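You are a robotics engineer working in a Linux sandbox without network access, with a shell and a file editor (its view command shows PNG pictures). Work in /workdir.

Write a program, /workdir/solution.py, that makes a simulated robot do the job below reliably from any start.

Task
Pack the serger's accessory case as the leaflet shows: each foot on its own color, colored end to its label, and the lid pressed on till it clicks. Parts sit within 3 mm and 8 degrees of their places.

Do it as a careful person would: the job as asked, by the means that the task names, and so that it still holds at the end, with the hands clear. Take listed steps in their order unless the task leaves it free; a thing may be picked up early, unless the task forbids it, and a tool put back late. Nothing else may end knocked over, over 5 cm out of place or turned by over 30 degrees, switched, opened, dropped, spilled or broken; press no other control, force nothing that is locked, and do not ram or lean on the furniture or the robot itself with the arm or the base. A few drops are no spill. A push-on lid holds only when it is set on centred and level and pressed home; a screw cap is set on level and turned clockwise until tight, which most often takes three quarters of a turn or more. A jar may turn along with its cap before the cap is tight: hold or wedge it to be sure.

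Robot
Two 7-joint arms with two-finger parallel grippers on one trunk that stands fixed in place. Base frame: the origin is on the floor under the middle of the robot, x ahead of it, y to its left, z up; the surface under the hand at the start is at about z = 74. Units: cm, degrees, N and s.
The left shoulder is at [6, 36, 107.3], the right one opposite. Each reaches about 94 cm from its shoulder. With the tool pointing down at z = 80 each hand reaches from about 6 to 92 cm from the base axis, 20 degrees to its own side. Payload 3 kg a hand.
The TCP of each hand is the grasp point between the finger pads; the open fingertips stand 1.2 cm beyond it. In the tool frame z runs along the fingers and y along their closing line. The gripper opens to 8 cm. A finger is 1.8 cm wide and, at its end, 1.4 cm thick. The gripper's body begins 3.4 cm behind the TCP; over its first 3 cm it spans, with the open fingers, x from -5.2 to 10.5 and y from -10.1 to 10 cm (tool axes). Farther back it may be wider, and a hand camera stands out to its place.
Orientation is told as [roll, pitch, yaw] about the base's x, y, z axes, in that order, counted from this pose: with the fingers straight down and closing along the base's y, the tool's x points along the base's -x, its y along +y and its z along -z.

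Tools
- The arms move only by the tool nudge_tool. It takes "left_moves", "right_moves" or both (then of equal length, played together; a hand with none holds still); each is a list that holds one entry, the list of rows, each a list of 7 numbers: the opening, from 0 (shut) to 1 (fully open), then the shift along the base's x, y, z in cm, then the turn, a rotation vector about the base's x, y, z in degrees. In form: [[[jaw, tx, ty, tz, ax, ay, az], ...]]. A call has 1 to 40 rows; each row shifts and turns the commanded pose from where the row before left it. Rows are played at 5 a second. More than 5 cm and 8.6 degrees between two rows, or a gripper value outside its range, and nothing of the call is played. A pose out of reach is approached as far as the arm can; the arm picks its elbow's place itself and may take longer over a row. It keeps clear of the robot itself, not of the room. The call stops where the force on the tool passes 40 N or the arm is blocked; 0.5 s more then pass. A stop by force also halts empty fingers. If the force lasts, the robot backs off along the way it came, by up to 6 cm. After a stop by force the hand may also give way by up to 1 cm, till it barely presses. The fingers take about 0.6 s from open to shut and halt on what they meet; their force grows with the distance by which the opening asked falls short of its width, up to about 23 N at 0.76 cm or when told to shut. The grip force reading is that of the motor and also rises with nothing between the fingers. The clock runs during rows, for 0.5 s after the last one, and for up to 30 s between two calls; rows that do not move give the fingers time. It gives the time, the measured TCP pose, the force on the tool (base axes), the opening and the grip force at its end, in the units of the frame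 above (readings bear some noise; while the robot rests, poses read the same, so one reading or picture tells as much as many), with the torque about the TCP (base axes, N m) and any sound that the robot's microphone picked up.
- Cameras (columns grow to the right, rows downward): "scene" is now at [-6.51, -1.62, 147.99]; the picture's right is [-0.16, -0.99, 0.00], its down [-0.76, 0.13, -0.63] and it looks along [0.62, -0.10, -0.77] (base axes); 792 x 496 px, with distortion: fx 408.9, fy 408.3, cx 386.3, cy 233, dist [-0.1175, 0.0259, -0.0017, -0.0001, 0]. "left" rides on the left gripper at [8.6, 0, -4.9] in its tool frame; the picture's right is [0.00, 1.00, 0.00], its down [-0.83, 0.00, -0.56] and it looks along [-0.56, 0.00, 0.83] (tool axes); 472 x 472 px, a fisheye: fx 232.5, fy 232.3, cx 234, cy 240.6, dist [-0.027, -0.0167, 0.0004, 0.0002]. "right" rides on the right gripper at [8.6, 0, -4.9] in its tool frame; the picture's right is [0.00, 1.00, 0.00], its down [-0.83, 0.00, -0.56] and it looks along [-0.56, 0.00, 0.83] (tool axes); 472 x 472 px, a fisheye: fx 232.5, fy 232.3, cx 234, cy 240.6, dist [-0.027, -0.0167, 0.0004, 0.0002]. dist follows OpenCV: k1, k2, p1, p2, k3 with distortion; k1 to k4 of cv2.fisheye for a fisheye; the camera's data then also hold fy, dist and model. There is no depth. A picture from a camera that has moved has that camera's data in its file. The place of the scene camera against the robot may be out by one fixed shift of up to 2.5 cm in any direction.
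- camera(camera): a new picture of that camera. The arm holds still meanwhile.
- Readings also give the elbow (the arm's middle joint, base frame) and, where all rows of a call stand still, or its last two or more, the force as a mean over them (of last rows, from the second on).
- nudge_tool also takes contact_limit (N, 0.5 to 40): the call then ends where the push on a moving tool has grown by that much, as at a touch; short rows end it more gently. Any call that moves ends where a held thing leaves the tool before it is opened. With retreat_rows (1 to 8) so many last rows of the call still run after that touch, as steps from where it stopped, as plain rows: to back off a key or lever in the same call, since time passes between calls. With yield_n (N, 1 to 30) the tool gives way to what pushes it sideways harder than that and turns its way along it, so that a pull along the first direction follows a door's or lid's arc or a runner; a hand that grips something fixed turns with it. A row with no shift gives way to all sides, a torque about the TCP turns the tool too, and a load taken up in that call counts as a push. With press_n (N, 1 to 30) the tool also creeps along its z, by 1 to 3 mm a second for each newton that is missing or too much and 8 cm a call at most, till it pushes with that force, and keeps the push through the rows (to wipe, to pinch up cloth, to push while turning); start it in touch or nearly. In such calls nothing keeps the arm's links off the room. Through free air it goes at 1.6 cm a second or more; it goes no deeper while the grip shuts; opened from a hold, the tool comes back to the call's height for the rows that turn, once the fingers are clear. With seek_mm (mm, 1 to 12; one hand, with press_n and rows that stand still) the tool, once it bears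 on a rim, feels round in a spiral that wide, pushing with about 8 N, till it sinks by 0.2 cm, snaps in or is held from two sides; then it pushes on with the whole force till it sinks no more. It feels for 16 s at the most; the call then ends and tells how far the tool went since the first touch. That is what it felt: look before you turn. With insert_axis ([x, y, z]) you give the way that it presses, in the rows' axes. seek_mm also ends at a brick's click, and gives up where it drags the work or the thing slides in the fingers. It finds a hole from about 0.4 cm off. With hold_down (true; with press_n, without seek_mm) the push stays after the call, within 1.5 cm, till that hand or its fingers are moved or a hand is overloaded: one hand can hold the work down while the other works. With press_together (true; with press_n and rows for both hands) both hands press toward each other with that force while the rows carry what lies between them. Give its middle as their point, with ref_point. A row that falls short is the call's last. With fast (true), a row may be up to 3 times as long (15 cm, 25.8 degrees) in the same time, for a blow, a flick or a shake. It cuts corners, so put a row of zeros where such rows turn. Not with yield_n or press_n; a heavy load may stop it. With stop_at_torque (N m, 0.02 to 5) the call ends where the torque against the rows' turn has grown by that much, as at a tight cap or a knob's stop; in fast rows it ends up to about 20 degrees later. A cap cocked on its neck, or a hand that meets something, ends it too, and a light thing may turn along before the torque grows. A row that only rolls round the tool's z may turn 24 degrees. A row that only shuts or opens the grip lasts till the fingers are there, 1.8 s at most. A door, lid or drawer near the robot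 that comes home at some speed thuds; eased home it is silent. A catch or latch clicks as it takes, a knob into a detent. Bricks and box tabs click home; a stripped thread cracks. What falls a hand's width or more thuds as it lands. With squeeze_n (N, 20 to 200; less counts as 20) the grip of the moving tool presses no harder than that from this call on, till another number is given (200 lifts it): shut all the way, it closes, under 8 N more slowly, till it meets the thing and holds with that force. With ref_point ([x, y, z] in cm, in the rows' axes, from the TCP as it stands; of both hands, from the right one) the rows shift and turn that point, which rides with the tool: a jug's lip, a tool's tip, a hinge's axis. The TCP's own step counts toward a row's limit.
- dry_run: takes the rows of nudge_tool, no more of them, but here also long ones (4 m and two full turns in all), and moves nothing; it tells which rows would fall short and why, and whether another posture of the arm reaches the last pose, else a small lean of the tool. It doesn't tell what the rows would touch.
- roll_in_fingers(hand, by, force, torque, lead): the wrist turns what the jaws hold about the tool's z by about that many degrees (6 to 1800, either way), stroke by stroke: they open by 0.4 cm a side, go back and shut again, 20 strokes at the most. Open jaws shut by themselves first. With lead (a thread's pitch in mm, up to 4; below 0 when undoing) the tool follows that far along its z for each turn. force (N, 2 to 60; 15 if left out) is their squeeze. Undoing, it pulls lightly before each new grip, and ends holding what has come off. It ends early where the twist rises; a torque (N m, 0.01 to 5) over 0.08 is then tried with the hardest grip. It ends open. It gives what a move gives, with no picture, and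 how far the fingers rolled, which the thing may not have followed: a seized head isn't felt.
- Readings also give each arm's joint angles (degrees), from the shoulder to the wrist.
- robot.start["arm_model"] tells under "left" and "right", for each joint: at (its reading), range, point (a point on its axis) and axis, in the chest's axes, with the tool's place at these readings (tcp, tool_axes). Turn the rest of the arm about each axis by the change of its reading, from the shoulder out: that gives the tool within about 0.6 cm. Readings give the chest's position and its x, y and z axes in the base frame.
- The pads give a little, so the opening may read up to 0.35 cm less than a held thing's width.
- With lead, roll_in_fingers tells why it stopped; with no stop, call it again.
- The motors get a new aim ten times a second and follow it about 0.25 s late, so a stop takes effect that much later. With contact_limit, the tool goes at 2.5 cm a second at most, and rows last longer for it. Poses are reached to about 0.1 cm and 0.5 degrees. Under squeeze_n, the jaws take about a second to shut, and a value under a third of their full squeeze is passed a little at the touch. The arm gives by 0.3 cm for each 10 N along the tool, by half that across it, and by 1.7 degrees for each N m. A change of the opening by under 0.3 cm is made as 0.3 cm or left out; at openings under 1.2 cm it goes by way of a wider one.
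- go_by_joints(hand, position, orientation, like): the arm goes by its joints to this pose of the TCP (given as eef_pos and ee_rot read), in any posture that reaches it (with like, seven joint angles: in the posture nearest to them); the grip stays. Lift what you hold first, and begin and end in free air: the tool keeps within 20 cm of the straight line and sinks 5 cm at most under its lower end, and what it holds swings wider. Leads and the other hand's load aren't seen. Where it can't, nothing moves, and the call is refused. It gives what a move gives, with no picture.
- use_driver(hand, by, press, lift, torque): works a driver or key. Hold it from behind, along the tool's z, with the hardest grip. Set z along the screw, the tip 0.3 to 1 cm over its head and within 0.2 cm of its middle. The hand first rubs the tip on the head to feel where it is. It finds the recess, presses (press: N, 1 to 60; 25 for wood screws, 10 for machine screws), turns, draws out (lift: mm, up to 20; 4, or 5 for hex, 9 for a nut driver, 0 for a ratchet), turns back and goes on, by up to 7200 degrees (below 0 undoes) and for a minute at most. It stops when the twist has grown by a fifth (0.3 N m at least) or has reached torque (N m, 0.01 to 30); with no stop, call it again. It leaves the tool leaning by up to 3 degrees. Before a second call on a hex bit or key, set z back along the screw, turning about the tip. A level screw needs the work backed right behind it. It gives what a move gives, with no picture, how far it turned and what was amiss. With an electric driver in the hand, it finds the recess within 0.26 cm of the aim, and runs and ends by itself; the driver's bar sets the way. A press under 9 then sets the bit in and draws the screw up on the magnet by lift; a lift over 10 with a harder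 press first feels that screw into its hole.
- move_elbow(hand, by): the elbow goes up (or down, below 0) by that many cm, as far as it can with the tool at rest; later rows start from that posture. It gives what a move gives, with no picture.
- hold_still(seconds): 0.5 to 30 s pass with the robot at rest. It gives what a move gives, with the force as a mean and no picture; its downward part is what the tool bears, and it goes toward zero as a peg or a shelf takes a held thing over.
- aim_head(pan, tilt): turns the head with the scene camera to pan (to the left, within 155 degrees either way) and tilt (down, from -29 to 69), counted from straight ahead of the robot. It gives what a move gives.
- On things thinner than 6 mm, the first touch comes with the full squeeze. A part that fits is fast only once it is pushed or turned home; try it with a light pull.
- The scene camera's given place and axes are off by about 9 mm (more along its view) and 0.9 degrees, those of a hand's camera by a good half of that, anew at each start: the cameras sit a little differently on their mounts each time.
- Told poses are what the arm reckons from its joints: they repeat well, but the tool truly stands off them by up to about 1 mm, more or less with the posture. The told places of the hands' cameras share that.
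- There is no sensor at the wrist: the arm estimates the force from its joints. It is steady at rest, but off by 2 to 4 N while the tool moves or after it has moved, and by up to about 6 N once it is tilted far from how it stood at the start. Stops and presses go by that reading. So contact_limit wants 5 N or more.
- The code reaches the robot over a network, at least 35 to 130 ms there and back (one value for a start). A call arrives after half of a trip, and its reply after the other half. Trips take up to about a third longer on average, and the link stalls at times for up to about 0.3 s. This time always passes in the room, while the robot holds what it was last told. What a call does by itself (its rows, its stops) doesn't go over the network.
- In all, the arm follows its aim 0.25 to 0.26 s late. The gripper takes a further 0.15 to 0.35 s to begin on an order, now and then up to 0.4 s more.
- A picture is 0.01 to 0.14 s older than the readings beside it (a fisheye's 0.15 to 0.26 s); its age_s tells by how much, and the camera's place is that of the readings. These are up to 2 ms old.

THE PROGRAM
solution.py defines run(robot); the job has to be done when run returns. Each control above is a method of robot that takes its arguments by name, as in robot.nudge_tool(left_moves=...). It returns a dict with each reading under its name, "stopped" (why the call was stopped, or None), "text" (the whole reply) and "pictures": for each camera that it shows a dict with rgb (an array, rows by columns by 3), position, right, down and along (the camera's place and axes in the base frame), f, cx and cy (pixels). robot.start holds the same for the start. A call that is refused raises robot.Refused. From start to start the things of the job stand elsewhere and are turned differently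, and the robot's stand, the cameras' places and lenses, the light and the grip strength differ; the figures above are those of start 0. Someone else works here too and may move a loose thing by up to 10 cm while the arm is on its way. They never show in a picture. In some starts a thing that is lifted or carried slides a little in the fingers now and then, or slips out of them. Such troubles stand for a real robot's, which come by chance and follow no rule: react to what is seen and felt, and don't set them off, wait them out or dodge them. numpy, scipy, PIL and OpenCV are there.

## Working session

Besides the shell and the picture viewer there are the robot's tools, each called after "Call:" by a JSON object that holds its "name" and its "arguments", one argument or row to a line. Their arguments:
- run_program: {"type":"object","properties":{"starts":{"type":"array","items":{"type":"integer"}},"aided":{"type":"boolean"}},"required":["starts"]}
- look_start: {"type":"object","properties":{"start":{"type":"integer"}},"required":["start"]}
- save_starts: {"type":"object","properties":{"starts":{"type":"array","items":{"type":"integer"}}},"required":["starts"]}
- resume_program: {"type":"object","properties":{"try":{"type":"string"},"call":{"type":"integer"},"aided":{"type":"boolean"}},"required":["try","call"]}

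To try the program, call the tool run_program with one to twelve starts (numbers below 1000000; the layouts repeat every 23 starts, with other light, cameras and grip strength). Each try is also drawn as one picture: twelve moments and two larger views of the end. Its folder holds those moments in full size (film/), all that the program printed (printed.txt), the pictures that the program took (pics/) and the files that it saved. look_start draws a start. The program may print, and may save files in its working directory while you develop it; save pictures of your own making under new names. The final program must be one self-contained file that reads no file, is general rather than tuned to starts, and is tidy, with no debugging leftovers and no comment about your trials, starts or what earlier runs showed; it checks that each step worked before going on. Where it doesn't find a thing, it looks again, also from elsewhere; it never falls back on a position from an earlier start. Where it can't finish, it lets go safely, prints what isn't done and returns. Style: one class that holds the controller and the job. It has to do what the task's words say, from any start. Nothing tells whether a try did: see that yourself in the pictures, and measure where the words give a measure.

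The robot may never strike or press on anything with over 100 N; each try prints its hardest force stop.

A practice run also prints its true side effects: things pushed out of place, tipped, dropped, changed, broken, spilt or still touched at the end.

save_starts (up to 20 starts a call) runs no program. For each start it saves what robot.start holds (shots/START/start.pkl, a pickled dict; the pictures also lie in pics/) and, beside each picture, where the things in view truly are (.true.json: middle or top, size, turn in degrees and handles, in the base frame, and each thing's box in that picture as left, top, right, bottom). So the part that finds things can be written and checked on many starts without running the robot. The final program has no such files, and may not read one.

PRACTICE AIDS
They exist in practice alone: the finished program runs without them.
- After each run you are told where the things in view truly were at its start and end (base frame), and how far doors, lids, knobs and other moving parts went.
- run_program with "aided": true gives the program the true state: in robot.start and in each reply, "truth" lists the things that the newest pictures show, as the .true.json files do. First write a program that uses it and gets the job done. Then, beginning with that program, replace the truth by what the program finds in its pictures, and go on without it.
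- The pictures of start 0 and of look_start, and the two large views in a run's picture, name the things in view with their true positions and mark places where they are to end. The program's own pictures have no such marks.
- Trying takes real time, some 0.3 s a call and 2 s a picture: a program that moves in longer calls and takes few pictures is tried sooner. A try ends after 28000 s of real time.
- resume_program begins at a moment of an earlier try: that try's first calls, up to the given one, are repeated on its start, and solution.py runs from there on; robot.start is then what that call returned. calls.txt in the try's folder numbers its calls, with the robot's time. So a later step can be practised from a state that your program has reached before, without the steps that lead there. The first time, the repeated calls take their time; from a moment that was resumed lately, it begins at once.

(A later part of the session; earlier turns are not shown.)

```bash
cd /workdir && cat src/d_planning.py
```

```text
# ---------------------------------------------------------------------------------------------- planning

SIDES = {'left': 1, 'right': -1}
PARKING = {'left': (42, 40, 102), 'right': (40, -52, 102)}
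PITCH_RANGE = (-27, 45)
APPROACH = 5.0
# From the wrist's centre to the TCP, and from that centre to the forearm's end.
TOOL_LENGTH, WRIST_OFFSET = 20.7, 8.8
# The least height of the tool on long ways: it clears loose things wherever they may have been moved.
CRUISE = 83.0


def shoulder(hand):
    return np.array([6, 36 * SIDES[hand], 107.3])


def nearer_hand(point):
    return min(SIDES, key=lambda hand: norm(point - shoulder(hand)))


def upright(yaw, pitch=0.0, roll=0.0, place=(0, 0, 0)):
    """Tool poses with the fingers down: rolled, then pitched about their closing line. Pitch lifts the camera."""
    turns = [pose_of(turn=np.multiply.outer(amount, axis)) for amount, axis in ((yaw, Z), (roll, X), (pitch + 180, Y))]
    return pose_of(place) @ turns[0] @ turns[1] @ turns[2]


def posture(hand, tools):
    """The arm's stretch from shoulder to wrist and its bearing, the tool's swing from upright and the sideways part of
    that, the wrist's bend, its twist from the middle of its range, and the distance from the other, parked hand."""
    axis = tools[..., :3, 2]
    arm = tools[..., :3, 3] - TOOL_LENGTH * axis - shoulder(hand)
    wrist = arm - WRIST_OFFSET * unit(arm - (arm * axis).sum(-1, keepdims=True) * axis)
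    stretch, outward, swing = norm(wrist, axis=-1), unit(arm * (1, 1, 0)), turn_between(-Z, axis)
    fold = np.arccos(np.minimum(stretch / 78.6 + 6.07 / stretch, 1)) + 0.21
    slope = np.arcsin(unit(wrist)[..., 2:]) - fold[..., None]
    yaw = heading(-(pose_of(turn=-swing) @ tools)[..., :3, 0])
    gap = tools[..., :2, 3] - next(place[:2] for other, place in PARKING.items() if other != hand)
    return Record(stretch=stretch, bearing=heading(arm), swing=swing, lean=abs((swing * outward).sum(-1)),
                  apart=np.minimum(norm(gap, axis=-1), norm(gap - 26 * axis[..., :2], axis=-1)),
                  bend=angle(outward * np.cos(slope) + Z * np.sin(slope), axis),
                  twist=((yaw - heading(arm)) * SIDES[hand] + 225) % 360 - 180)


def strain(hand, tools, longest=71.0):
    """A cost for coming near the arm's limits; infinite beyond them."""
    arm = posture(hand, tools)
    spare = 164 - abs(arm.twist)
    cost = (0.3 * np.maximum(arm.stretch - 68, 0) + 0.15 * np.maximum(31 - arm.stretch, 0)
            + 0.025 * np.maximum(45 - spare + arm.lean * 30 / np.maximum(arm.bend, 20), 0)
            + 0.04 * np.maximum(25 - arm.bend, 0))
    within = (arm.stretch > 24) & (arm.stretch < longest) & (spare > 8) & (arm.apart > 26)
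    return np.where(within & (tools[..., 1, 3] * SIDES[hand] > -26), cost, np.inf)


def between(hand, start, goal):
    """Tool poses, a row apart, on the straight way to the goal. The wrist turns the way that it can."""
    first, last = posture(hand, start), posture(hand, goal)

    def poses(count):
        shares = np.linspace(0, 1, count + 1)
        swung = pose_of(start[:3, 3] + np.outer(shares, goal[:3, 3] - start[:3, 3]),
                        first.swing + np.outer(shares, last.swing - first.swing))
        twists = first.twist + shares * (last.twist - first.twist)
        return swung @ upright(posture(hand, swung @ upright(0.0)).bearing + (twists - 45) * SIDES[hand])

    trial = poses(20)
    shifts, turns = change(trial[:-1], trial[1:])
    return poses(int(20 * max(norm(shifts, axis=1).max() / 4.4, norm(turns, axis=1).max() / 8)) + 1)[1:]


def room(points, obstacles):
    """For each set of points: how far it stays from the table and the obstacles, up to 2 cm."""
    gaps = np.minimum(points[..., 2] - TABLE_TOP, 2)
    low, high = points.min((0, 1)) - 2, points.max((0, 1)) + 2
    for model, pose in obstacles:
        corners = carry(pose, model.corners)
        if (corners.max(0) > low).all() and (corners.min(0) < high).all():
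            near = ((points > corners.min(0) - 2) & (points < corners.max(0) + 2)).all(-1)
            gaps[near] = np.minimum(gaps[near], clearance(model, pose, points[near]))
    return gaps.min(-1)


def finger_points(tools, openings):
    side = FINGER.edges + np.multiply.outer(np.broadcast_to(openings, len(tools)) / 2, Y)[:, None]
    return carry(tools, np.concatenate([side, side * (1, -1, 1)], 1))


def hand_room(tools, openings, obstacles):
    """The room round the hand; its body needs more of it than the fingers do."""
    return np.minimum(room(finger_points(tools, openings), obstacles), room(carry(tools, HAND.edges), obstacles) - 0.4)


def tightness(gaps, least, ample):
    return np.where(gaps < least, np.inf, np.maximum(ample - gaps, 0) / ample)


def best_first(costs, *penalties):
    """Indices from the lowest cost up. The penalties take long to reckon, so they are added a batch at a time."""
    order = np.argsort(costs)[:np.isfinite(costs).sum()]
    for start in range(0, len(order), 150):
        chosen = order[start:start + 150]
        totals = costs[chosen]
        for penalty in penalties:
            if len(chosen):
                totals = totals + penalty(chosen)
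                chosen, totals = chosen[np.isfinite(totals)], totals[np.isfinite(totals)]
        yield from chosen[np.argsort(totals)]


def route(hand, start, goal, opening, load, obstacles):
    """A path with room all along it: straight if it can be, else over the top. If it can, it gains room quickly as it
    leaves a tight end; at least it loses none. None if there is no such path."""
    def gaps(tools):
        spare = hand_room(tools, opening, obstacles)
        if load:
            spare = np.minimum(spare, room(carry(tools @ load.held, load.thing.model.edges[::3]), obstacles))
        return spare

    ends, tight = np.array([start, goal]), None
    low, high = sorted(ends[:, 2, 3])
    detours = [[moved(end, (-back, 0, max(high, CRUISE) + rise - end[2, 3])) for end in ends]
               for back, rise in sorted(product((0, 6, 14), (0, 2, 5, 9, 15)), key=sum)]
    for detour in [[]] * int(low > CRUISE - 0.1 or norm((goal - start)[:2, 3]) < 12) + detours:
        corners = [start, *detour, goal]
        legs = [between(hand, a, b) for a, b in zip(corners, corners[1:])]
        path = np.concatenate([poses for leg in legs for poses in (leg, leg[-1:])])
        checked = np.concatenate([path, moved(path[:-1], *[part / 2 for part in change(path[:-1], path[1:])])])
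        arm, distances = posture(hand, checked), norm(checked[:, None, :3, 3] - ends[:, :3, 3], axis=-1)
        if arm.stretch.max() < 71.8 and arm.apart.min() > 23:
            spare, least = gaps(checked), gaps(ends) - 0.1
            if (spare > np.minimum((least + distances / 5).min(1), 1.2)).all():
                return path
            if tight is None and (spare > np.minimum((least + distances / 40).min(1), 0.6)).all():
                tight = path
    return tight


def outlook(hand, tool, likeness, point, distance, obstacles):
    """A tool pose, turned much like the given one, from which the camera looks down on a point, or None."""
    twist, pitch, bend, extra = combinations(range(-135, 136, 15), (0, -20, 15, 30), (-24, -12, 0, 10), (0, 3, 7))
    tools = upright(heading(point - shoulder(hand)) + (twist - 45) * SIDES[hand], pitch)
    sights = (tools @ MOUNT @ pose_of(turn=np.outer(-bend, X)))[:, :3, 2]
    tools = moved(tools, point - sights * (distance + extra)[:, None] - (tools @ MOUNT)[:, :3, 3])
    costs = (strain(hand, tools) + likeness * abs(twist - posture(hand, tool).twist) / 200 + abs(twist - 45) / 400
             + abs(pitch) / 60 + np.maximum(angle(sights, -Z) - 22, 0) / 15 + abs(bend + 12) / 80 + extra / 6)
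    return next((tools[i] for i in best_first(costs, lambda chosen: tightness(
        hand_room(tools[chosen], 8, obstacles), 1.2, 1.2))), None)


def side_view(hand, tool, obstacles):
    """The tool's pose turned by about a quarter round the vertical, or None if there is no room for that."""
    turn, back = combinations((90, -90, 65, -65), (0, 3))
    tools = moved(tool, np.outer(back, unit(shoulder(hand) - tool[:3, 3])), np.outer(turn, Z))
    costs = (strain(hand, tools) + abs(abs(turn) - 90) / 25 + back / 3
             + tightness(hand_room(tools, 8, obstacles), 1.2, 1.2))
    return tools[costs.argmin()] if np.isfinite(costs.min()) else None


def backed_off(tools, distance):
    """The tool poses, drawn up as steeply as the pads' plane allows."""
    closing = tools[..., :3, 1]
    return moved(tools, distance * unit(Z - closing * closing[..., 2:]))


def square_grips(thing):
    """Grips across a flat-lying thing that leave the fingertips room to put it into its pocket."""
    side, play, spin, pitch, along = combinations((1, -1), (2.4, 1.2, 0.6), thing.spins, thing.pitches, thing.grips[:3])
    none = 0 * side
    return Record(side=side, play=play, spin=spin, pitch=pitch, along=along, axis=np.ones(len(side), int), skew=none,
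                  roll=none, shift=none, reach=0.15,
                  costs=abs(pitch) / 25 + 0.8 * abs(along - thing.grips[0]) + 0.5 / play)


def free_grips(thing, pose, random, count=40000):
    """Grips drawn at random: also by the ends, askew, tilted or off centre."""
    axis = random.choice(np.flatnonzero(abs(pose[2, :3]) < 0.7), count)
    skew, roll, shift = random.uniform(-1, 1, (3, count)) ** 3 * [np.where(axis, 75, 18), [16] * count, [3] * count]
    pitch, play = random.uniform(*PITCH_RANGE, count), random.choice((2.4, 1.2, 0.6), count)
    along = np.where(axis, random.choice(thing.grips, count), 0)
    return Record(side=random.choice((1, -1), count), play=play, spin=0 * play, pitch=pitch, along=along, axis=axis,
                  skew=skew, roll=roll, shift=shift, reach=0.5,
                  costs=(abs(pitch) / 60 + abs(along - thing.grips[0]) / 4 + 0.5 / play + abs(skew) / 25
                         + abs(roll) / 30 + abs(shift) / 3 + 0.6 * (axis == 0)))


def grasps(thing, pose, supports, grips):
    """For each grip: the tool's pose, its opening, and the thing's pose in the fingers once they have squared it."""
    poses = pose @ pose_of(turn=np.outer(grips.spin, Z))
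    across = grips.side[:, None] * poses[np.arange(len(poses)), :3, grips.axis]
    middle = carry(poses, (np.outer(grips.along, X) + thing.grip_height * Z)[:, None])[:, 0]
    tools = upright(heading(across) - 90 + grips.skew, grips.pitch, grips.roll)
    tools = moved(tools, middle - 0.85 * tools[:, :3, 2] + 0.75 * tools[:, 2, :1] * tools[:, :3, 0])
    lowest = carry(tools, [(-0.9, 0, FINGERTIP), (0.9, 0, FINGERTIP)])[..., 2].min(1)
    tools = moved(tools, np.outer(middle[:, 2] - grips.reach - lowest, Z))

    def span(places, half=1.3):
        points = carry((inv(tools) @ places).astype(np.float32), outline)
        inside = np.where(abs(points[..., 0]) < half, points[..., 1], 0)
        return inside.min(1), inside.max(1)

    outline = np.vstack([thing.model.corners, thing.model.edges]).astype(np.float32)
    outline = outline[outline[:, 2] > thing.grip_height - 0.65]
    outline = outline[np.unique(np.round(outline / (0.4, 0.2, 0.7)), axis=0, return_index=True)[1]]
    squared = pose_of(middle, turn_between(across, tools[:, :3, 1])) @ pose_of(-middle) @ poses
    (low, high), (first, last) = span(poses), span(squared)
    sound = last - first < np.minimum(np.ptp(span(squared, 0.7), axis=0) + 0.4, 7.4)
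    openings = np.minimum(high - low + grips.play + 2 * abs(grips.shift), 8)
    held = pose_of(np.outer(-(first + last) / 2, Y)) @ inv(tools) @ squared
    tools = tools @ pose_of(np.outer((low + high) / 2 + grips.shift, Y))

    tips = carry(tools, np.stack([np.c_[x + 0 * openings, sign * (openings / 2 + y), FINGERTIP + 0 * openings]
                                  for x, y, sign in product((-1.1, 1.1), (-0.2, 1.6), (-1, 1))], 1))
    raised = np.maximum(0.2 - (tips[..., 2] - ground_under(supports, tips)).min(1), 0)
    lifts = pose_of(np.outer(raised, Z))
    costs = grips.costs + 4 * abs(across[:, 2] - tools[:, 2, 1]) + np.where(sound & (raised < 0.55), 3 * raised, np.inf)
    return Record(tools=lifts @ tools, openings=openings, widths=last - first, held=inv(lifts @ tools) @ tools @ held,
                  sweeping=abs(grips.skew) / 10 + abs(grips.shift) > 0.5, costs=costs)


def levelling(held):
    """The tool's pitch and roll that bring a held thing nearest to upright with its length level, and how far off that
    leaves it. A rolled hand cannot get down to the ground, so roll is only used where it gains much."""
    length, up = held[..., :3, 0], held[..., :3, 2]
    by_ends, across = np.arctan2(up[..., 0], -up[..., 2]), np.arctan(length[..., 2] / (length[..., 0] + 1e-9))
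    pitch = np.clip(np.degrees(np.where(abs(length[..., 1]) > 0.7, by_ends, across)), *PITCH_RANGE)
    pitched = (upright(0.0, pitch) @ held)[..., :3, 2]
    roll = np.where((abs(pitched[..., 1]) > 0.8), np.sign(pitched[..., 1]) * 42, 0)
    return Record(pitch=pitch, roll=roll, tilt=angle((upright(0.0, pitch, roll) @ held)[..., :3, 2], Z))


def pick_penalties(thing, pose, options, obstacles):
    """Costs for a lack of room on the way down to a grasp, and for what fingers and thing sweep as the jaws close."""
    def descent(distance):
        return lambda chosen: tightness(hand_room(backed_off(options.tools[chosen], distance), options.openings[chosen],
                                                  [*obstacles, (thing.model, pose)]), 0.08, 0.4) / 2

    def sweep(chosen):
        points = thing.model.edges[::3]
        before = room(carry(pose[None], points) + 0.4 * Z, obstacles)
        after = room(carry(options.tools[chosen] @ options.held[chosen], points) + 0.4 * Z, obstacles)
        return np.where(options.sweeping[chosen] & (after < np.minimum(before, 0.1) - 0.1), np.inf, 0)

    def closing(chosen):
        openings = np.linspace(options.widths[chosen], options.openings[chosen], 3, endpoint=False)
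        gaps = [room(finger_points(options.tools[chosen], each), obstacles) for each in openings]
        return np.where(np.min(gaps, 0) < 0, np.inf, 0)

    return [descent(0), sweep, closing, descent(1), descent(2.5), descent(APPROACH)]


def resting_place(hand, thing, held, opening, origin, seat, supports, obstacles):
    """A tool pose that sets a held thing down as upright as it can, on a free level place whence it can be seated."""
    x, y, yaw = combinations(range(37, 80, 3), range(-28, 37, 4), range(0, 360, 18))
    level = levelling(held)
    mat, tools = supports[0][1], upright(yaw, level.pitch, level.roll)
    tools = moved(tools, np.c_[x, y, TABLE_TOP + 0 * x] - (tools @ held)[:, :3, 3])
    rests = pose_of((tools @ held)[:, :3, 3], np.outer(heading((tools @ held)[:, :3, 0]), Z))
    turns, pitches = combinations((0, 180), (0, thing.pitches[-1]))
    grips = upright(turns, pitches, place=Z * (thing.grip_height + 1))
    onward = np.min([strain(other, rests @ grip, 69) + np.minimum(strain(other, seat @ grip), 4) + pitch / 40
                     for other in SIDES for grip, pitch in zip(grips, pitches)], 0)
    costs = (strain(hand, tools) + 2 * np.minimum(onward, 5) + np.maximum(abs(x - 54) - 10, 0) / 20
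             + np.hypot(x - origin[0], y - origin[1]) / 60 + angle(rests[:, :3, 0], seat[:3, 0]) / 200)
    margin = thing.model.high[:2] + np.clip(13 - thing.model.high[:2].max(), 0, 3)
    plot = np.array([(*(margin * shares), 0) for shares in product(np.linspace(-1, 1, 7), repeat=2)])

    def free_and_level(chosen):
        points = carry(rests[chosen], plot)
        ground = ground_under(supports, points)
        lowest = np.min([carry(tools[chosen] @ held, thing.model.corners)[..., 2].min(1) - 0.1,
                         finger_points(tools[chosen], opening)[..., 2].min(1) - 0.25,
                         carry(tools[chosen], HAND.corners)[..., 2].min(1) - 0.8], 0)
        tools[chosen, 2, 3] += ground.max(1) - lowest
        points[..., 2] = ground + 1
        usable = (np.ptp(ground, axis=1) == 0) & (ground.max(1) < TABLE_TOP + 1) & in_work_area(points, mat, 3).all(1)
        return np.where(usable, tightness(room(points, obstacles), 0.8, 0.8), np.inf)

    def roomy(chosen):
        later = np.min([room(carry(rests[chosen] @ grip, HAND.edges), obstacles) for grip in grips[::2]], 0)
        return tightness(hand_room(tools[chosen], opening, obstacles), 0.1, 0.2) + tightness(later, 1, 2)

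    return next((tools[i] for i in best_first(costs, free_and_level, roomy)), None)


def grip_plans(thing, pose, seat, supports, obstacles, active, tool, failures):
    """Plans to take a thing to its seat, best first; then plans to put it where that will be possible.
    Earlier failures shuffle the order, so that the same grip is not tried over and over."""
    random = np.random.default_rng(failures)
    ready = (thing is LID or pose[2, 2] > 0.9995) and is_low(pose) and failures % 5 < 4
    for direct in [True] * int(ready) + [False] * 8:
        options = grasps(thing, pose, supports, square_grips(thing) if direct else free_grips(thing, pose, random))
        count, goals = len(options.costs), seat @ inv(options.held)
        costs = np.concatenate([options.costs + strain(hand, options.tools, 71.0 if direct else 71.6)
                                + (strain(hand, goals, 70.3) if direct else levelling(options.held).tilt / 8)
                                + (angle(options.tools[:, :3, 0], tool[:3, 0]) / 400 if hand == active else 0.8)
                                + random.uniform(0, 0.4 * min(failures, 3), count) for hand in SIDES])
        penalties = pick_penalties(thing, pose, options, obstacles)
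        if direct:
            penalties.append(lambda chosen: tightness(
                hand_room(moved(goals[chosen], 0.3 * Z), options.widths[chosen] + 0.3, obstacles), -0.1, 0.3))
        ranked = best_first(costs, *[lambda chosen, penalty=penalty: penalty(chosen % count) for penalty in penalties])
        for i in islice(ranked, 10):
            hand, i = list(SIDES)[i // count], i % count
            goal = goals[i] if direct else resting_place(hand, thing, options.held[i], min(options.widths[i] + 1.5, 8),
                                                         pose[:3, 3], seat, supports, obstacles)
            if goal is not None:
                yield Record(thing=thing, hand=hand, direct=direct, grasp=options.tools[i], opening=options.openings[i],
                             width=options.widths[i], held=options.held[i], goal=goal)


def can_slide(thing, pose, shift, obstacles):
    """Whether the ground is free for a thing to be shifted along it."""
    gaps = room(carry(moved(pose, np.outer(np.linspace(0, 1, 12), shift) + 0.4 * Z), thing.model.skin), obstacles)
    return gaps.min() > min(gaps[0], 0.3) - 0.02


def slide_plans(thing, pose, obstacles, can_be_gripped):
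    """Plans to slide a thing over free ground, under the shut fingertips, to where it can be gripped."""
    hand = nearer_hand(pose[:3, 3])
    points, spots = carry(pose, thing.model.skin), carry(pose, np.outer(thing.grips, X) + thing.grip_height * Z)
    spots[:, 2] = [points[norm((points - spot)[:, :2], axis=1) < 1, 2].max() for spot in spots]
    which, yaw, pitch = combinations(range(len(spots)), range(0, 360, 10), range(0, 46, 9))
    tools = upright(yaw, pitch) @ pose_of((0.9, 0, -FINGERTIP))
    tools = moved(tools, spots[which.astype(int)])
    length, way = combinations((5, 10, 16), range(0, 360, 10))
    shifts = length[:, None] * pose_of(turn=np.outer(way + heading(pose[:3, 0]), Z))[:, :3, 0]
    costs = (norm(pose[:3, 3] + shifts - shoulder(hand), axis=1) + abs(length - 10) / 5
             + 2 * abs(np.sin(np.radians(way))))
    tried = 0
    for shift in shifts[np.argsort(costs)]:
        if not can_slide(thing, pose, shift, obstacles):
            continue
        ranked = best_first(strain(hand, tools, 71.5) + strain(hand, moved(tools, shift), 71.5) + which / 10, *[
            lambda chosen, step=step: tightness(hand_room(moved(tools[chosen], step), 0, obstacles), 0.4, 0.6)
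            for step in np.outer(np.linspace(0.1, 1, 6), shift)])
        for i in islice(ranked, 1):
            tried += 1
            if can_be_gripped(moved(pose, shift)):
                yield Record(thing=thing, hand=hand, held=None, grasp=tools[i], opening=0, goal=moved(tools[i], shift))
        if tried > 12:
            return


def rake_stroke(thing, pose, supports, obstacles):
    """A stroke that draws a far thing nearer with the lid: the lid's pose, dipped so that its far rim is down behind
    the thing, and its shift from there. None if the thing is not far or there is no room."""
    middle, hand = middle_of(thing.model, pose), nearer_hand(pose[:3, 3])
    way, aside, length = combinations(range(-45, 46, 5), range(-4, 5), range(3, 15))
    turned = pose_of((*middle[:2], ground_under(supports, middle[None])[0] + 0.45),
                     np.outer(heading(middle - shoulder(hand)) + way, Z))
    behind = np.outer(aside, Y) + X * (norm(thing.model.high[:2]) + 1.2)
    lids = turned @ pose_of(behind, 12 * Y) @ pose_of(-X * LID.model.high[0])
    tools = lids @ upright(180.0, LID.pitches[-1], place=(-0.2, 0, LID.grip_height + 1.35))
    shifts, strokes = [-(length[:, None] + slack) * turned[:, :3, 0] for slack in (0, 0.9)]
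    costs = (strain(hand, tools, 70.2) + np.maximum(norm(middle + shifts - shoulder(hand), axis=1), 87)
             + abs(aside) / 4 + length / 10)

    def roomy(chosen):
        steps = [pose_of(share * strokes[chosen]) for share in np.linspace(0, 1, 8)]
        gaps = [np.minimum(room(carry(step @ lids[chosen], LID.model.edges), obstacles),
                           hand_room(step @ tools[chosen], 2, obstacles)) for step in steps]
        return tightness(np.min(gaps, 0), 0.3, 0.45)

    return next((Record(lid=lids[i], shift=strokes[i]) for i in best_first(costs, roomy)
                 if norm(middle - shoulder(hand)) > 91 and can_slide(thing, pose, shifts[i], obstacles)), None)


def plans(thing, pose, seat, supports, obstacles, *situation):
    """Plans to grip a thing and, after these, plans to slide it."""
    def gripping(place):
        return grip_plans(thing, place, seat, supports, obstacles, *situation)

    yield from gripping(pose)
    yield from slide_plans(thing, pose, obstacles, lambda place: any(gripping(place)))
```

```bash
cd /workdir && sed -n 1,330p src/e_packer.py
```

```text
# ----------------------------------------------------------------------------------------------- the job

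ATTEMPTS = 12
ROUNDS = 4
USUAL_POSTURE = [0, -25, 0, 150, 0, 53, 0]
# Roll, pitch and yaw of the views from which a hand's camera is calibrated.
CALIBRATION_VIEWS = [(0, 0, 70), (25, 0, 20), (-22, 0, 20), (0, 22, -40), (0, -18, -80), (0, 0, -140), (0, 0, 0)]
# Places to look at, from the mat's middle, so that all of the work area is seen.
SURVEY = [(15, -30), (-3, -30), (-24, -30), (-24, -8), (15, -8), (15, 14),
          (15, 38), (-3, 38), (-24, 38), (-24, 14), (-3, 14)]
# Places, along and across a seat, at which a load is tried one after the other.
PROBES = [(0, 0), (0.14, 0), (-0.14, 0), (0, 0.12), (0, -0.12), (0.3, 0), (-0.3, 0), (0, 0.24), (0, -0.24),
          (0.2, 0.15), (-0.2, 0.15), (-0.2, -0.15), (0.2, -0.15)]


class Packer:
    """Finds the parts, seats them one by one and presses the lid on. A step that fails raises RuntimeError."""

    def __init__(self, robot):
        """Keeps, for each hand, its camera's mount and colour cast and the pose that it was last told to take."""
        self.robot, self.reading, self.hand = robot, robot.start, 'right'
        self.hands = {}
        for hand in SIDES:
            told = view_of(robot.start['pictures'][hand], MOUNT, USUAL_TINT).tool
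            self.hands[hand] = Record(mount=MOUNT, tint=USUAL_TINT, opening=8.0, aim=told, cramped=False,
                                      offset=told[:3, 3] - robot.start[hand + '_eef_pos'])
        self.mat = self.case = self.leaflet = self.load = self.dropped = self.trouble = None
        self.poses, self.packed, self.on_side = {}, set(), set()
        self.failures, self.upset, self.clicked = 0, False, False

    # What is known

    @property
    def arm(self):
        return self.hands[self.hand]

    def tool(self):
        """The measured pose of the hand in use."""
        turn = Rotation.from_euler('xyz', self.reading[self.hand + '_ee_rot'], degrees=True).as_rotvec(degrees=True)
        return pose_of(self.reading[self.hand + '_eef_pos'] + self.arm.offset, turn) @ upright(0.0)

    def width(self):
        return self.reading[self.hand + '_grip_width']

    def push(self):
        """The force with which the hand in use presses down."""
        return self.reading.get(self.hand + '_mean force', self.reading[self.hand + '_wrist_force'])[2]

    def supports(self):
        return [(MAT, self.mat), (CASE_BLOCK, self.case), *self.placed()]

    def seat(self, thing):
        return self.case @ thing.seat

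    def case_model(self):
        return case_with(tuple(sorted(self.packed)))

    def loose(self, *excepted):
        """The models of the things that are not packed, but for the excepted ones, each with its pose."""
        return [(THINGS[name].model, pose) for name, pose in self.poses.items()
                if all(THINGS[name] is not thing for thing in excepted)]

    def placed(self):
        return [(THINGS[name].model, self.seat(THINGS[name])) for name in self.packed]

    def obstacles(self, *excepted):
        if self.mat is None:
            return []
        leaflet = (LEAFLET_ROW, self.mat) if self.leaflet is None else (LEAFLET, self.leaflet)
        return [*self.supports(), (SURROUNDS, self.mat), leaflet, *self.loose(*excepted)]

    def uncluttered(self, view, thing=None):
        """The view without the leaflet and the loose things other than this one."""
        leaflet = [] if self.leaflet is None else [(LEAFLET, self.leaflet)]
        return screened(view, self.loose(thing) + leaflet)

    def cleared(self, view, thing):
        """The view without anything that is known and might pass for this thing."""
        view = self.uncluttered(view, thing)
        return view if thing is LID else against_case(screened(view, self.placed()), self.case)

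    # Moving

    def rows(self, path):
        shifts, turns = change(np.concatenate([self.arm.aim[None], path[:-1]]), path)
        return {self.hand + '_moves': [np.c_[np.full(len(path), self.arm.opening / 8), shifts, turns].tolist()]}

    def play(self, path, still=0, **options):
        """Moves along a path and then rests for some rows. Tells whether nothing stopped the hand."""
        path = np.concatenate([path, path[-1:].repeat(still, 0)])
        for start in range(0, len(path), 40):
            self.reading = self.robot.nudge_tool(**self.rows(path[start:start + 40]), **options)
            self.arm.aim = path[:start + 40][-1]
            shift, turn = change(self.arm.aim, self.tool())
            self.arm.cramped = 'out of reach' in self.reading['text']
            stopped = self.reading['stopped'] or self.arm.cramped or norm(shift) > 2.5 or norm(turn) > 6
            if stopped:
                self.arm.aim = self.tool()
            self.clicked |= any(sound in str(self.reading.get('heard')) for sound in ('click', 'snap'))
            if self.load and self.width() < 0.4:
                self.dropped = self.load.thing
                self.poses[self.dropped.name], self.load = self.tool() @ self.load.held, None
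                raise RuntimeError('it slipped from the fingers')
            if stopped:
                return False
        return True

    def glide(self, goal, still=0, **options):
        return self.play(between(self.hand, self.arm.aim, goal), still, **options)

    def rise(self, height):
        self.glide(backed_off(self.arm.aim, height))

    def travel(self, goal, still=0):
        """Goes round all obstacles to a pose. After a long rest there, the aim is drawn toward what the arm reads."""
        thing = self.load and self.load.thing
        path = route(self.hand, self.arm.aim, goal, self.arm.opening or self.width(), self.load, self.obstacles(thing))
        if path is None or not self.play(path, still):
            raise RuntimeError('the way is blocked')
        if still > 2:
            self.arm.aim = moved(goal, *[0.4 * error for error in change(goal, self.tool())])

    def set_jaws(self, opening):
        """Shuts or opens the jaws. A stop halts the fingers, so an opening that is stopped is made once more."""
        self.arm.opening = min(opening, 8)
        if not self.play(self.arm.aim[None]) and opening > 0:
            self.play(self.arm.aim[None])

    def park(self):
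        """Parks the hand and takes the arm back to its usual posture, from which it drifts as the hand goes about.
        An arm with joints at their ends goes the rest of the way by its joints."""
        goal = upright(0.0, place=PARKING[self.hand])
        try:
            self.travel(goal)
        except RuntimeError:
            if not self.arm.cramped:
                raise
        with suppress(self.robot.Refused):
            self.reading = self.robot.go_by_joints(hand=self.hand, position=(goal[:3, 3] - self.arm.offset).tolist(),
                                                   orientation=[0, 0, 0], like=USUAL_POSTURE)
        if norm((self.tool() - goal)[:3, 3]) > 2.5:
            self.arm.aim = self.tool()
            raise RuntimeError('the arm is stuck')
        self.arm.aim, self.arm.cramped = goal, False

    def use(self, hand):
        if hand != self.hand:
            self.park()
            self.hand = hand

    def can_follow(self, *goals):
        legs = [between(self.hand, a, b) for a, b in zip((self.arm.aim, *goals), goals)]
        try:
            reply = self.robot.dry_run(**self.rows(np.concatenate([leg[(len(leg) - 1) % 5::5] for leg in legs])))
        except self.robot.Refused:
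            return False
        return not any(key.endswith('would fall short') for key in reply)

    # Looking

    def picture(self):
        return view_of(self.robot.camera(camera=self.hand)['pictures'][self.hand], self.arm.mount, self.arm.tint)

    def look(self):
        view = self.picture()
        return screened(view if self.mat is None else without_floor(view, self.mat), fingers(view.tool, self.width()))

    def face(self, point, distance, grasp=None):
        """Turns a camera on a point. It does so from a pose like the grasp, if one is given, so that its errors
        cancel when the thing is put down; otherwise with whichever hand has it easier."""
        if not self.load:
            if grasp is None and (norm((point - shoulder(self.hand))[:2]) > 80 or point[1] * SIDES[self.hand] < -12):
                self.use(nearer_hand(point))
            self.arm.opening = 8.0
        like, likeness = (self.arm.aim, 1) if grasp is None else (grasp, 3)
        goal = outlook(self.hand, like, likeness, point, distance + 4 * bool(self.load), self.obstacles())
        if goal is None:
            raise RuntimeError('there is no view of it')
        self.travel(goal, still=1 if distance > 20 else 3)

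    def look_at(self, point, distance):
        self.face(point, distance)
        return self.look()

    def look_two_ways(self):
        """Views from where the hand is and, if there is room, from a quarter turn round."""
        views, side = [self.look()], side_view(self.hand, self.arm.aim, self.obstacles())
        if side is not None:
            self.travel(side, still=2)
            views.append(self.look())
        return views

    def get_bearings(self):
        """Finds each camera's colour cast, the case and the mat roughly, from high up with both hands."""
        self.mat = None
        for forward, height in ((48, 100), (56, 104), (42, 104)):
            views = []
            for hand in sorted(SIDES, key=lambda hand: hand != self.hand):
                self.hand = hand
                self.glide(upright(0.0, place=(forward, 21 * SIDES[hand], height)), still=1)
                self.arm.tint = self.arm.tint + rough_tint(self.look())
                views.append(self.look())
            self.case = find_case(CASE, views)
            if self.case is not None:
                self.mat = find_mat(views, self.case[:3, 3])
                self.hand = 'left'
                self.use('right')
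                return
        raise RuntimeError('the case is not to be seen')

    def calibrate_camera(self):
        """Finds where the camera of the hand in use sits on it, and its colour cast, from views of the case."""
        views, middle, side = [], carry(self.case, Z * 2), SIDES[self.hand]
        back, up = combinations(range(0, 25, 2), range(0, 9, 2))
        shifts = np.outer(back, unit((shoulder(self.hand) - middle) * (1, 1, 0))) + np.outer(up, Z)
        for roll, pitch, yaw in CALIBRATION_VIEWS:
            tool = upright(heading(middle - shoulder(self.hand)) + yaw * side, pitch, roll * side)
            tools = pose_of(shifts + middle - carry(tool @ MOUNT, Z * 21)) @ tool
            usable = np.isfinite(strain(self.hand, tools, 70)) & (hand_room(tools, 8, self.obstacles()) > 1.5)
            usable &= tools[:, 2, 3] > TABLE_TOP + 9.5
            if usable.any():
                self.travel(tools[np.where(usable, back + up, np.inf).argmin()], still=2)
                views.append(self.look())
        mount, case = calibrate(views, self.arm.mount, self.case)
        views = [altered(view, camera=view.tool @ mount) for view in views]
        if len(views) < 5 or min(sharpness(CASE, case, view) for view in views) < 0.4:
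            raise RuntimeError('the views of the case do not agree')
        self.arm.mount, self.arm.tint, self.case = mount, self.arm.tint + tint_of(views, case), case

    def survey(self):
        """Looks over the work area and notes where the mat, the leaflet and all loose things are."""
        places = carry(self.mat, [(x, y, 1) for x, y in SURVEY])
        views = [self.look_at(place, 24) for place in places[::1 if self.hand == 'right' else -1]]
        self.mat = find_mat(views, self.mat[:3, 3])
        self.leaflet = find_leaflet(views, self.mat)
        self.poses = {}
        for thing in sorted(THINGS.values(), key=lambda thing: -thing.model.high[0]):
            if thing.name not in self.packed:
                self.find(thing, views)

    def find(self, thing, views):
        """Notes where these views show a thing, and tells whether they do. An upturned foot may show only its sole."""
        views = [self.cleared(view, thing) for view in views]
        guises = [thing] + [altered(thing, mark='sole', rests=thing.rests[-1:])] * ('sole' in thing.model.paint)
        return any(self.note(thing, spot(guise, views, self.mat, self.supports())) for guise in guises)

    def note(self, thing, sighting):
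        """Keeps a sighting if it is convincing, and tells whether it is."""
        convincing = sighting is not None and sighting.worth > thing.least_worth
        if convincing:
            self.poses[thing.name] = sighting.pose
        return convincing

    def find_case_again(self):
        """Looks for the case. While something hides it, its noted place stands."""
        for distance in (26, 32):
            view = self.look_at(self.case[:3, 3], distance)
            case = find_case(self.case_model(), [view])
            if case is not None and self.refit_case(self.uncluttered(view), case) is not None:
                return

    def refit_case(self, view, guess):
        """The case's pose as one view has it, which also becomes its noted place; None if it is not near the guess."""
        case = fit(self.case_model(), guess, [view], (0.5, 0.5, 0.1, 0.4, 0.4, 3), reaches=(10, 7, 5, 3, 2, 2))
        if sharpness(self.case_model(), case, view) < 0.4:
            return None
        self.case = pose_of(np.r_[case[:2, 3], self.case[2, 3]], Z * heading(case[:3, 0]))
        return case

    def take_stock(self):
        """After a failed step, makes sure of the case's place, and now and then of everything else."""
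        if self.upset:
            self.find_case_again()
            if self.failures % 3 == 2:
                self.survey()
            self.upset = False

    def hunt(self, thing):
        """Finds a thing again: first round where it last was, in two views so that glare does not pass for it, then
        everywhere. A part that is still not found is next looked for in its own pocket, where its colour blends in."""
        last, self.dropped = self.poses.pop(thing.name, None), None
        if last is not None:
            self.face(np.r_[last[:2, 3], TABLE_TOP + 1.5], 24)
            if self.find(thing, self.look_two_ways()):
                return
        self.find_case_again()
        self.survey()
        if thing.name not in self.poses:
            if thing is LID:
                raise RuntimeError('the lid is not to be seen')
            self.poses[thing.name] = self.seat(thing)

    def sight(self, thing, views):
        """Notes how a thing lies near its noted place, and tells whether it is still there: one view has to speak for
        it, and the last one, in which the hand's shadow dulls its colours, not clearly against it."""
        views, model = [self.cleared(view, thing) for view in views], thing.model
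        mark = carry(self.poses[thing.name], model.skin[model.paint == thing.mark].mean(0))
        near = [place for place, area in patches(views[0], thing.mark, mark[2])
                if area > 0.4 and norm(place - mark) < 3.5]
        guise = altered(thing, rests=[(thing.rests[1][0], 0)]) if thing.name in self.on_side else thing
        pose = locate(guise, near[0] if near else mark, views, self.supports()).pose
        worths = [support(model, pose[None], view, evidence_maps(model, view))[0] for view in views]
        there = max(worths) > thing.least_worth / 2 and worths[-1] > thing.least_worth / 2 - 2
        if there:
            self.poses[thing.name] = pose
        return there

    def measure_load(self):
        """Measures, in one picture, the case and how the load sits in the fingers. Returns the tool's goal, or None
        if the case has been moved."""
        view, thing = self.picture(), self.load.thing
        loaded = view.tool @ self.load.held
        behind = screened(view, [(thing.outline, loaded), *fingers(view.tool, self.width())])
        case = self.refit_case(self.uncluttered(behind, thing), self.case)
        if case is None:
            return None
        self.load.held = inv(view.tool) @ fit(thing.outline, loaded, [view], (0.01, 0.15, 0.01, 0.05, 0.05, 0.05))
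        seat = case @ thing.seat
        level = pose_of((*seat[:2, 3], self.case[2, 3] + thing.seat[2, 3]), Z * heading(seat[:3, 0]))
        return level @ inv(self.load.held)

    def look_into_case(self):
        """Two views, with their cameras set right by the case that they show."""
        views = self.look_two_ways()
        cases = [self.refit_case(self.uncluttered(view), self.case) for view in views]
        if any(case is None for case in cases):
            raise RuntimeError('the case has been moved')
        return [altered(view, camera=self.case @ inv(case) @ view.camera) for view, case in zip(views, cases)]
```

```bash
cd /workdir && sed -n 330,622p src/e_packer.py
```

```text
        return [altered(view, camera=self.case @ inv(case) @ view.camera) for view, case in zip(views, cases)]

    def check_seat(self, thing, views):
        """Lists a part as packed if it is seen in its seat, else notes how it seems to lie. Returns what was found."""
        found = fit_at_seat(thing, self.seat(thing), views)
        if found.seated:
            self.packed.add(thing.name)
            self.poses.pop(thing.name, None)
        else:
            self.packed.discard(thing.name)
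            self.poses[thing.name] = found.pose
        return found

    def look_at_seat(self, thing):
        self.face(middle_of(thing.model, self.seat(thing)), 15)
        return self.check_seat(thing, self.look_into_case())

    def inspect(self):
        """Looks into both halves of the case, and more closely at any packed part that does not seem seated."""
        for x in (-6, 6):
            self.face(carry(self.case, (x, 0, 2)), 15)
            views = self.look_into_case()
            for thing in PARTS:
                if thing.name in self.packed and thing.seat[0, 3] * x > 0 and not self.check_seat(thing, views).seated:
                    self.look_at_seat(thing)

    # Handling

    def choose_plan(self, thing, target):
        """The best plan that the arm can follow to get a thing to a target pose, or None. Its hand is taken into use."""
        for plan in plans(thing, self.poses[thing.name], target, self.supports(), self.obstacles(thing),
                          self.hand, self.arm.aim, self.failures):
            self.use(plan.hand)
            above = backed_off(plan.grasp, APPROACH)
            if (route(self.hand, self.arm.aim, above, plan.opening, None, self.obstacles()) is not None
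                    and self.can_follow(above, plan.grasp, above, moved(plan.goal, thing.hover * Z), plan.goal)):
                return plan
        return None

    def hover(self, plan, still=0):
        if plan is None:
            raise RuntimeError('there is no way to grip it')
        self.arm.opening = plan.opening
        self.travel(backed_off(plan.grasp, APPROACH), still)
        return plan

    def approach(self, thing, target):
        """Brings a hand over the thing, looking thrice on the way. Returns the plan, or None if it must begin anew."""
        plan = self.choose_plan(thing, target)
        self.face(carry(self.poses[thing.name], Z * thing.grip_height), 15, plan and plan.grasp)
        views, hand = self.look_two_ways(), self.hand
        for last in (False, True):
            if not self.sight(thing, views):
                self.failures += 1
                return self.hunt(thing)
            plan = self.choose_plan(thing, target)
            if self.hand != hand:
                return None
            self.hover(plan, still=0 if last else 3)
            if not last:
                views.append(self.look())
        return plan

    def pick(self, plan):
        """Grips a thing and lifts it if the jaws' reading fits the plan."""
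        if not self.glide(plan.grasp, still=3, contact_limit=10):
            raise RuntimeError('the fingers met something')
        thing, held = plan.thing, inv(self.tool()) @ plan.grasp @ plan.held
        held[:3, :3], held[1, 3] = plan.held[:3, :3], plan.held[1, 3]
        self.set_jaws(0)
        missed = self.width() < 0.6 or plan.direct and abs(self.width() - plan.width) > 0.45
        if plan.direct and not missed and not thing.upright_widths[0] < self.width() < thing.upright_widths[1]:
            self.on_side.add(thing.name)
        elif not missed:
            self.load = Record(thing=thing, held=held, origin=plan.grasp)
            self.on_side.discard(thing.name)
            return self.rise(APPROACH)
        self.set_jaws(plan.opening)
        raise RuntimeError('it does not sit in the fingers as it should')

    def let_go(self, play):
        self.poses[self.load.thing.name], self.load = self.tool() @ self.load.held, None
        self.set_jaws(self.width() + play)
        self.rise(APPROACH)

    def set_down(self, goal):
        self.travel(moved(goal, self.load.thing.hover * Z))
        self.glide(goal, contact_limit=8)
        self.let_go(1.5)

    def unload(self):
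        """Puts the load down on a free place; failing that, where it came from; failing that, right below the hand."""
        thing = self.load.thing
        free = resting_place(self.hand, thing, self.load.held, min(self.width() + 1.5, 8), self.arm.aim[:3, 3],
                             self.seat(thing), self.supports(), self.obstacles(thing))
        for goal in (free, self.load.origin):
            if self.load and goal is not None:
                with suppress(RuntimeError):
                    self.set_down(goal)
        if self.load:
            self.glide(moved(self.arm.aim, (TABLE_TOP + 1.5 - self.arm.aim[2, 3]) * Z), contact_limit=8)
            self.let_go(1.5)

    def slide(self, plan):
        """Drags a thing along under the shut fingertips."""
        if not self.glide(moved(plan.grasp, 0.4 * Z), contact_limit=10):
            raise RuntimeError('the fingers met something')
        self.press(plan.grasp, -0.2)
        self.glide(moved(plan.goal, -0.2 * Z), contact_limit=15)
        self.poses[plan.thing.name] = self.tool() @ inv(plan.grasp) @ self.poses[plan.thing.name]
        self.rise(APPROACH)

    def press(self, goal, height):
        """Slowly takes the aim to a height over the goal. Returns the height at which the tool stays."""
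        heights = np.linspace(self.arm.aim[2, 3] - goal[2, 3], height, 5)[1:]
        self.play(moved(goal, np.outer(heights, Z)), still=2)
        return self.tool()[2, 3] - goal[2, 3]

    def bring_over_seat(self):
        """Carries the load over its seat and returns the tool's pose for seating it."""
        thing = self.load.thing
        for _ in range(3):
            self.travel(moved(self.seat(thing) @ inv(self.load.held), thing.hover * Z), still=3)
            goal = self.measure_load()
            if goal is None:
                self.find_case_again()
            elif norm((goal - self.arm.aim)[:2, 3]) < 1:
                return goal
        raise RuntimeError('its place is not to be made out')

    def lower_into_seat(self, goal):
        """Tries the places round the goal till the load goes home. Returns the tool's pose there."""
        for offset in PROBES:
            trial = moved(goal, (goal @ self.load.held)[:3, :2] @ offset)
            above = moved(trial, (self.load.thing.depth + 0.5) * Z)
            if not self.glide(above, still=2, contact_limit=10):
                break
            if self.press_home(trial):
                return trial
            self.glide(above)
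        raise RuntimeError('it does not go into its place')

    def press_home(self, goal):
        """Feels lightly whether the load enters its seat. If so, presses it to the floor, and the lid on till it
        clicks. Tells whether it went home."""
        depth, self.clicked = self.load.thing.depth, False
        down = self.press(goal, 0.4 * depth) < depth - 0.2 and self.press(goal, -0.35) < self.load.thing.proud
        if self.load.thing is not LID:
            return down
        while down and not self.clicked and self.push() < 33 and self.arm.aim[2, 3] > goal[2, 3] - 2.2:
            self.press(goal, self.arm.aim[2, 3] - goal[2, 3] - 0.2)
        return self.clicked

    def reach_for(self, thing, target):
        """Brings a hand over a thing that is not yet packed. Returns the plan, or None if that has to begin anew."""
        if thing.name not in self.poses:
            return self.hunt(thing)
        away = middle_of(thing.model, self.poses[thing.name]) - middle_of(thing.model, self.seat(thing))
        if thing is not LID and norm(away) < 1.3:
            found = self.look_at_seat(thing)
            if found.seated:
                return None
            if found.distinct:
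                return self.hover(self.choose_plan(thing, target))
        return self.hunt(thing) if thing is self.dropped else self.approach(thing, target)

    def take_up(self, thing, target):
        """Lifts a thing so that it can be brought to a target pose, or else moves it to where the next go can do that.
        Tells whether it is in the hand."""
        plan = self.reach_for(thing, target)
        if plan and plan.held is None:
            self.slide(plan)
        elif plan and plan.direct:
            self.pick(plan)
            if self.width() > plan.width + 0.25:
                raise RuntimeError('it sits askew in the fingers')
        elif plan:
            self.pick(plan)
            self.set_down(plan.goal)
            self.failures = 0
        return self.load is not None

    def put_in(self, thing):
        """Seats the load and lets go. The lid has proved itself by its click; a part is looked at."""
        goal = self.lower_into_seat(self.bring_over_seat())
        self.press(goal, self.tool()[2, 3] - goal[2, 3] - 0.05)
        self.let_go(1.5 if thing is LID else 0.55)
        self.set_jaws(8)
        if thing is LID:
            self.packed.add(thing.name)
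        else:
            self.check_seat(thing, self.look_into_case())

    def attempt(self, thing):
        """One go at seating a thing. Tells whether it is seated."""
        self.take_stock()
        if self.take_up(thing, self.seat(thing)):
            self.put_in(thing)
        return thing.name in self.packed

    def rake(self, thing):
        """One go at drawing a part from beyond reach with the lid's rim. Tells whether that is done or of no use."""
        self.take_stock()
        pose = self.poses.get(thing.name)
        stroke = None if pose is None else rake_stroke(thing, pose, self.supports(), self.obstacles(thing, LID))
        if stroke is None or not self.take_up(LID, stroke.lid):
            return stroke is None
        start = stroke.lid @ inv(self.load.held)
        self.travel(moved(start, LID.hover * Z))
        if not self.glide(start, contact_limit=8):
            raise RuntimeError('the lid met something')
        self.glide(moved(start, stroke.shift), contact_limit=10)
        self.poses[thing.name] = moved(pose, (0.8, 0.8, 0) * (self.arm.aim - start)[:3, 3])
        self.rise(APPROACH)
        self.unload()
        return True

    def close(self):
        """One go at the lid, after a look at the parts unless it may be lying on them. Tells whether that is over,
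        which it also is if a part has to be seated first."""
        self.take_stock()
        if LID.name in self.poses and is_low(self.poses[LID.name]):
            self.inspect()
        return bool(self.unpacked()) or self.attempt(LID)

    # The job

    def get_clear(self):
        """Gets the hand up and empty, however a failed step has left it."""
        cramped = self.arm.cramped
        lacking = CRUISE + 2 * bool(self.load) - self.arm.aim[2, 3]
        if lacking > 1:
            self.rise(lacking)
        if cramped:
            self.park()
        if self.load:
            self.unload()

    def persist(self, step, *arguments):
        """Repeats a step till it tells that it is done or the attempts are used up. Tells whether it is done."""
        self.failures = 0
        for _ in range(ATTEMPTS):
            try:
                self.get_clear()
                if step(*arguments):
                    return True
            except (RuntimeError, ValueError, self.robot.Refused) as trouble:
                self.trouble, self.failures, self.upset = trouble, self.failures + 1, True
        return False

    def set_up(self):
        """Finds the case, calibrates both cameras on it and surveys the table."""
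        self.get_bearings()
        self.calibrate_camera()
        self.use('left')
        self.calibrate_camera()
        self.survey()
        self.upset = False
        return True

    def unpacked(self):
        return [thing for thing in PARTS if thing.name not in self.packed]

    def pack(self):
        """Seats the parts in the leaflet's order and, once all are seen in their places, the lid. A part that is left
        over is raked nearer, if it lies far, for the next round."""
        for _ in range(ROUNDS):
            for thing in self.unpacked():
                self.persist(self.attempt, thing)
            if len(self.unpacked()) == 1:
                self.persist(self.rake, *self.unpacked())
            self.persist(self.close)
            if LID.name in self.packed:
                return

    def withdraw(self):
        self.park()
        return True

    def do_job(self):
        """Packs the case, takes the empty hand away and tells what has come of it."""
        if self.persist(self.set_up):
            self.pack()
        self.persist(self.withdraw)
        missing = [name for name in THINGS if name not in self.packed]
        if missing:
            print(f'Not done: {", ".join(missing)} (last trouble: {self.trouble}).')
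        else:
            print('The case is packed and shut.')


def run(robot):
    Packer(robot).do_job()
```

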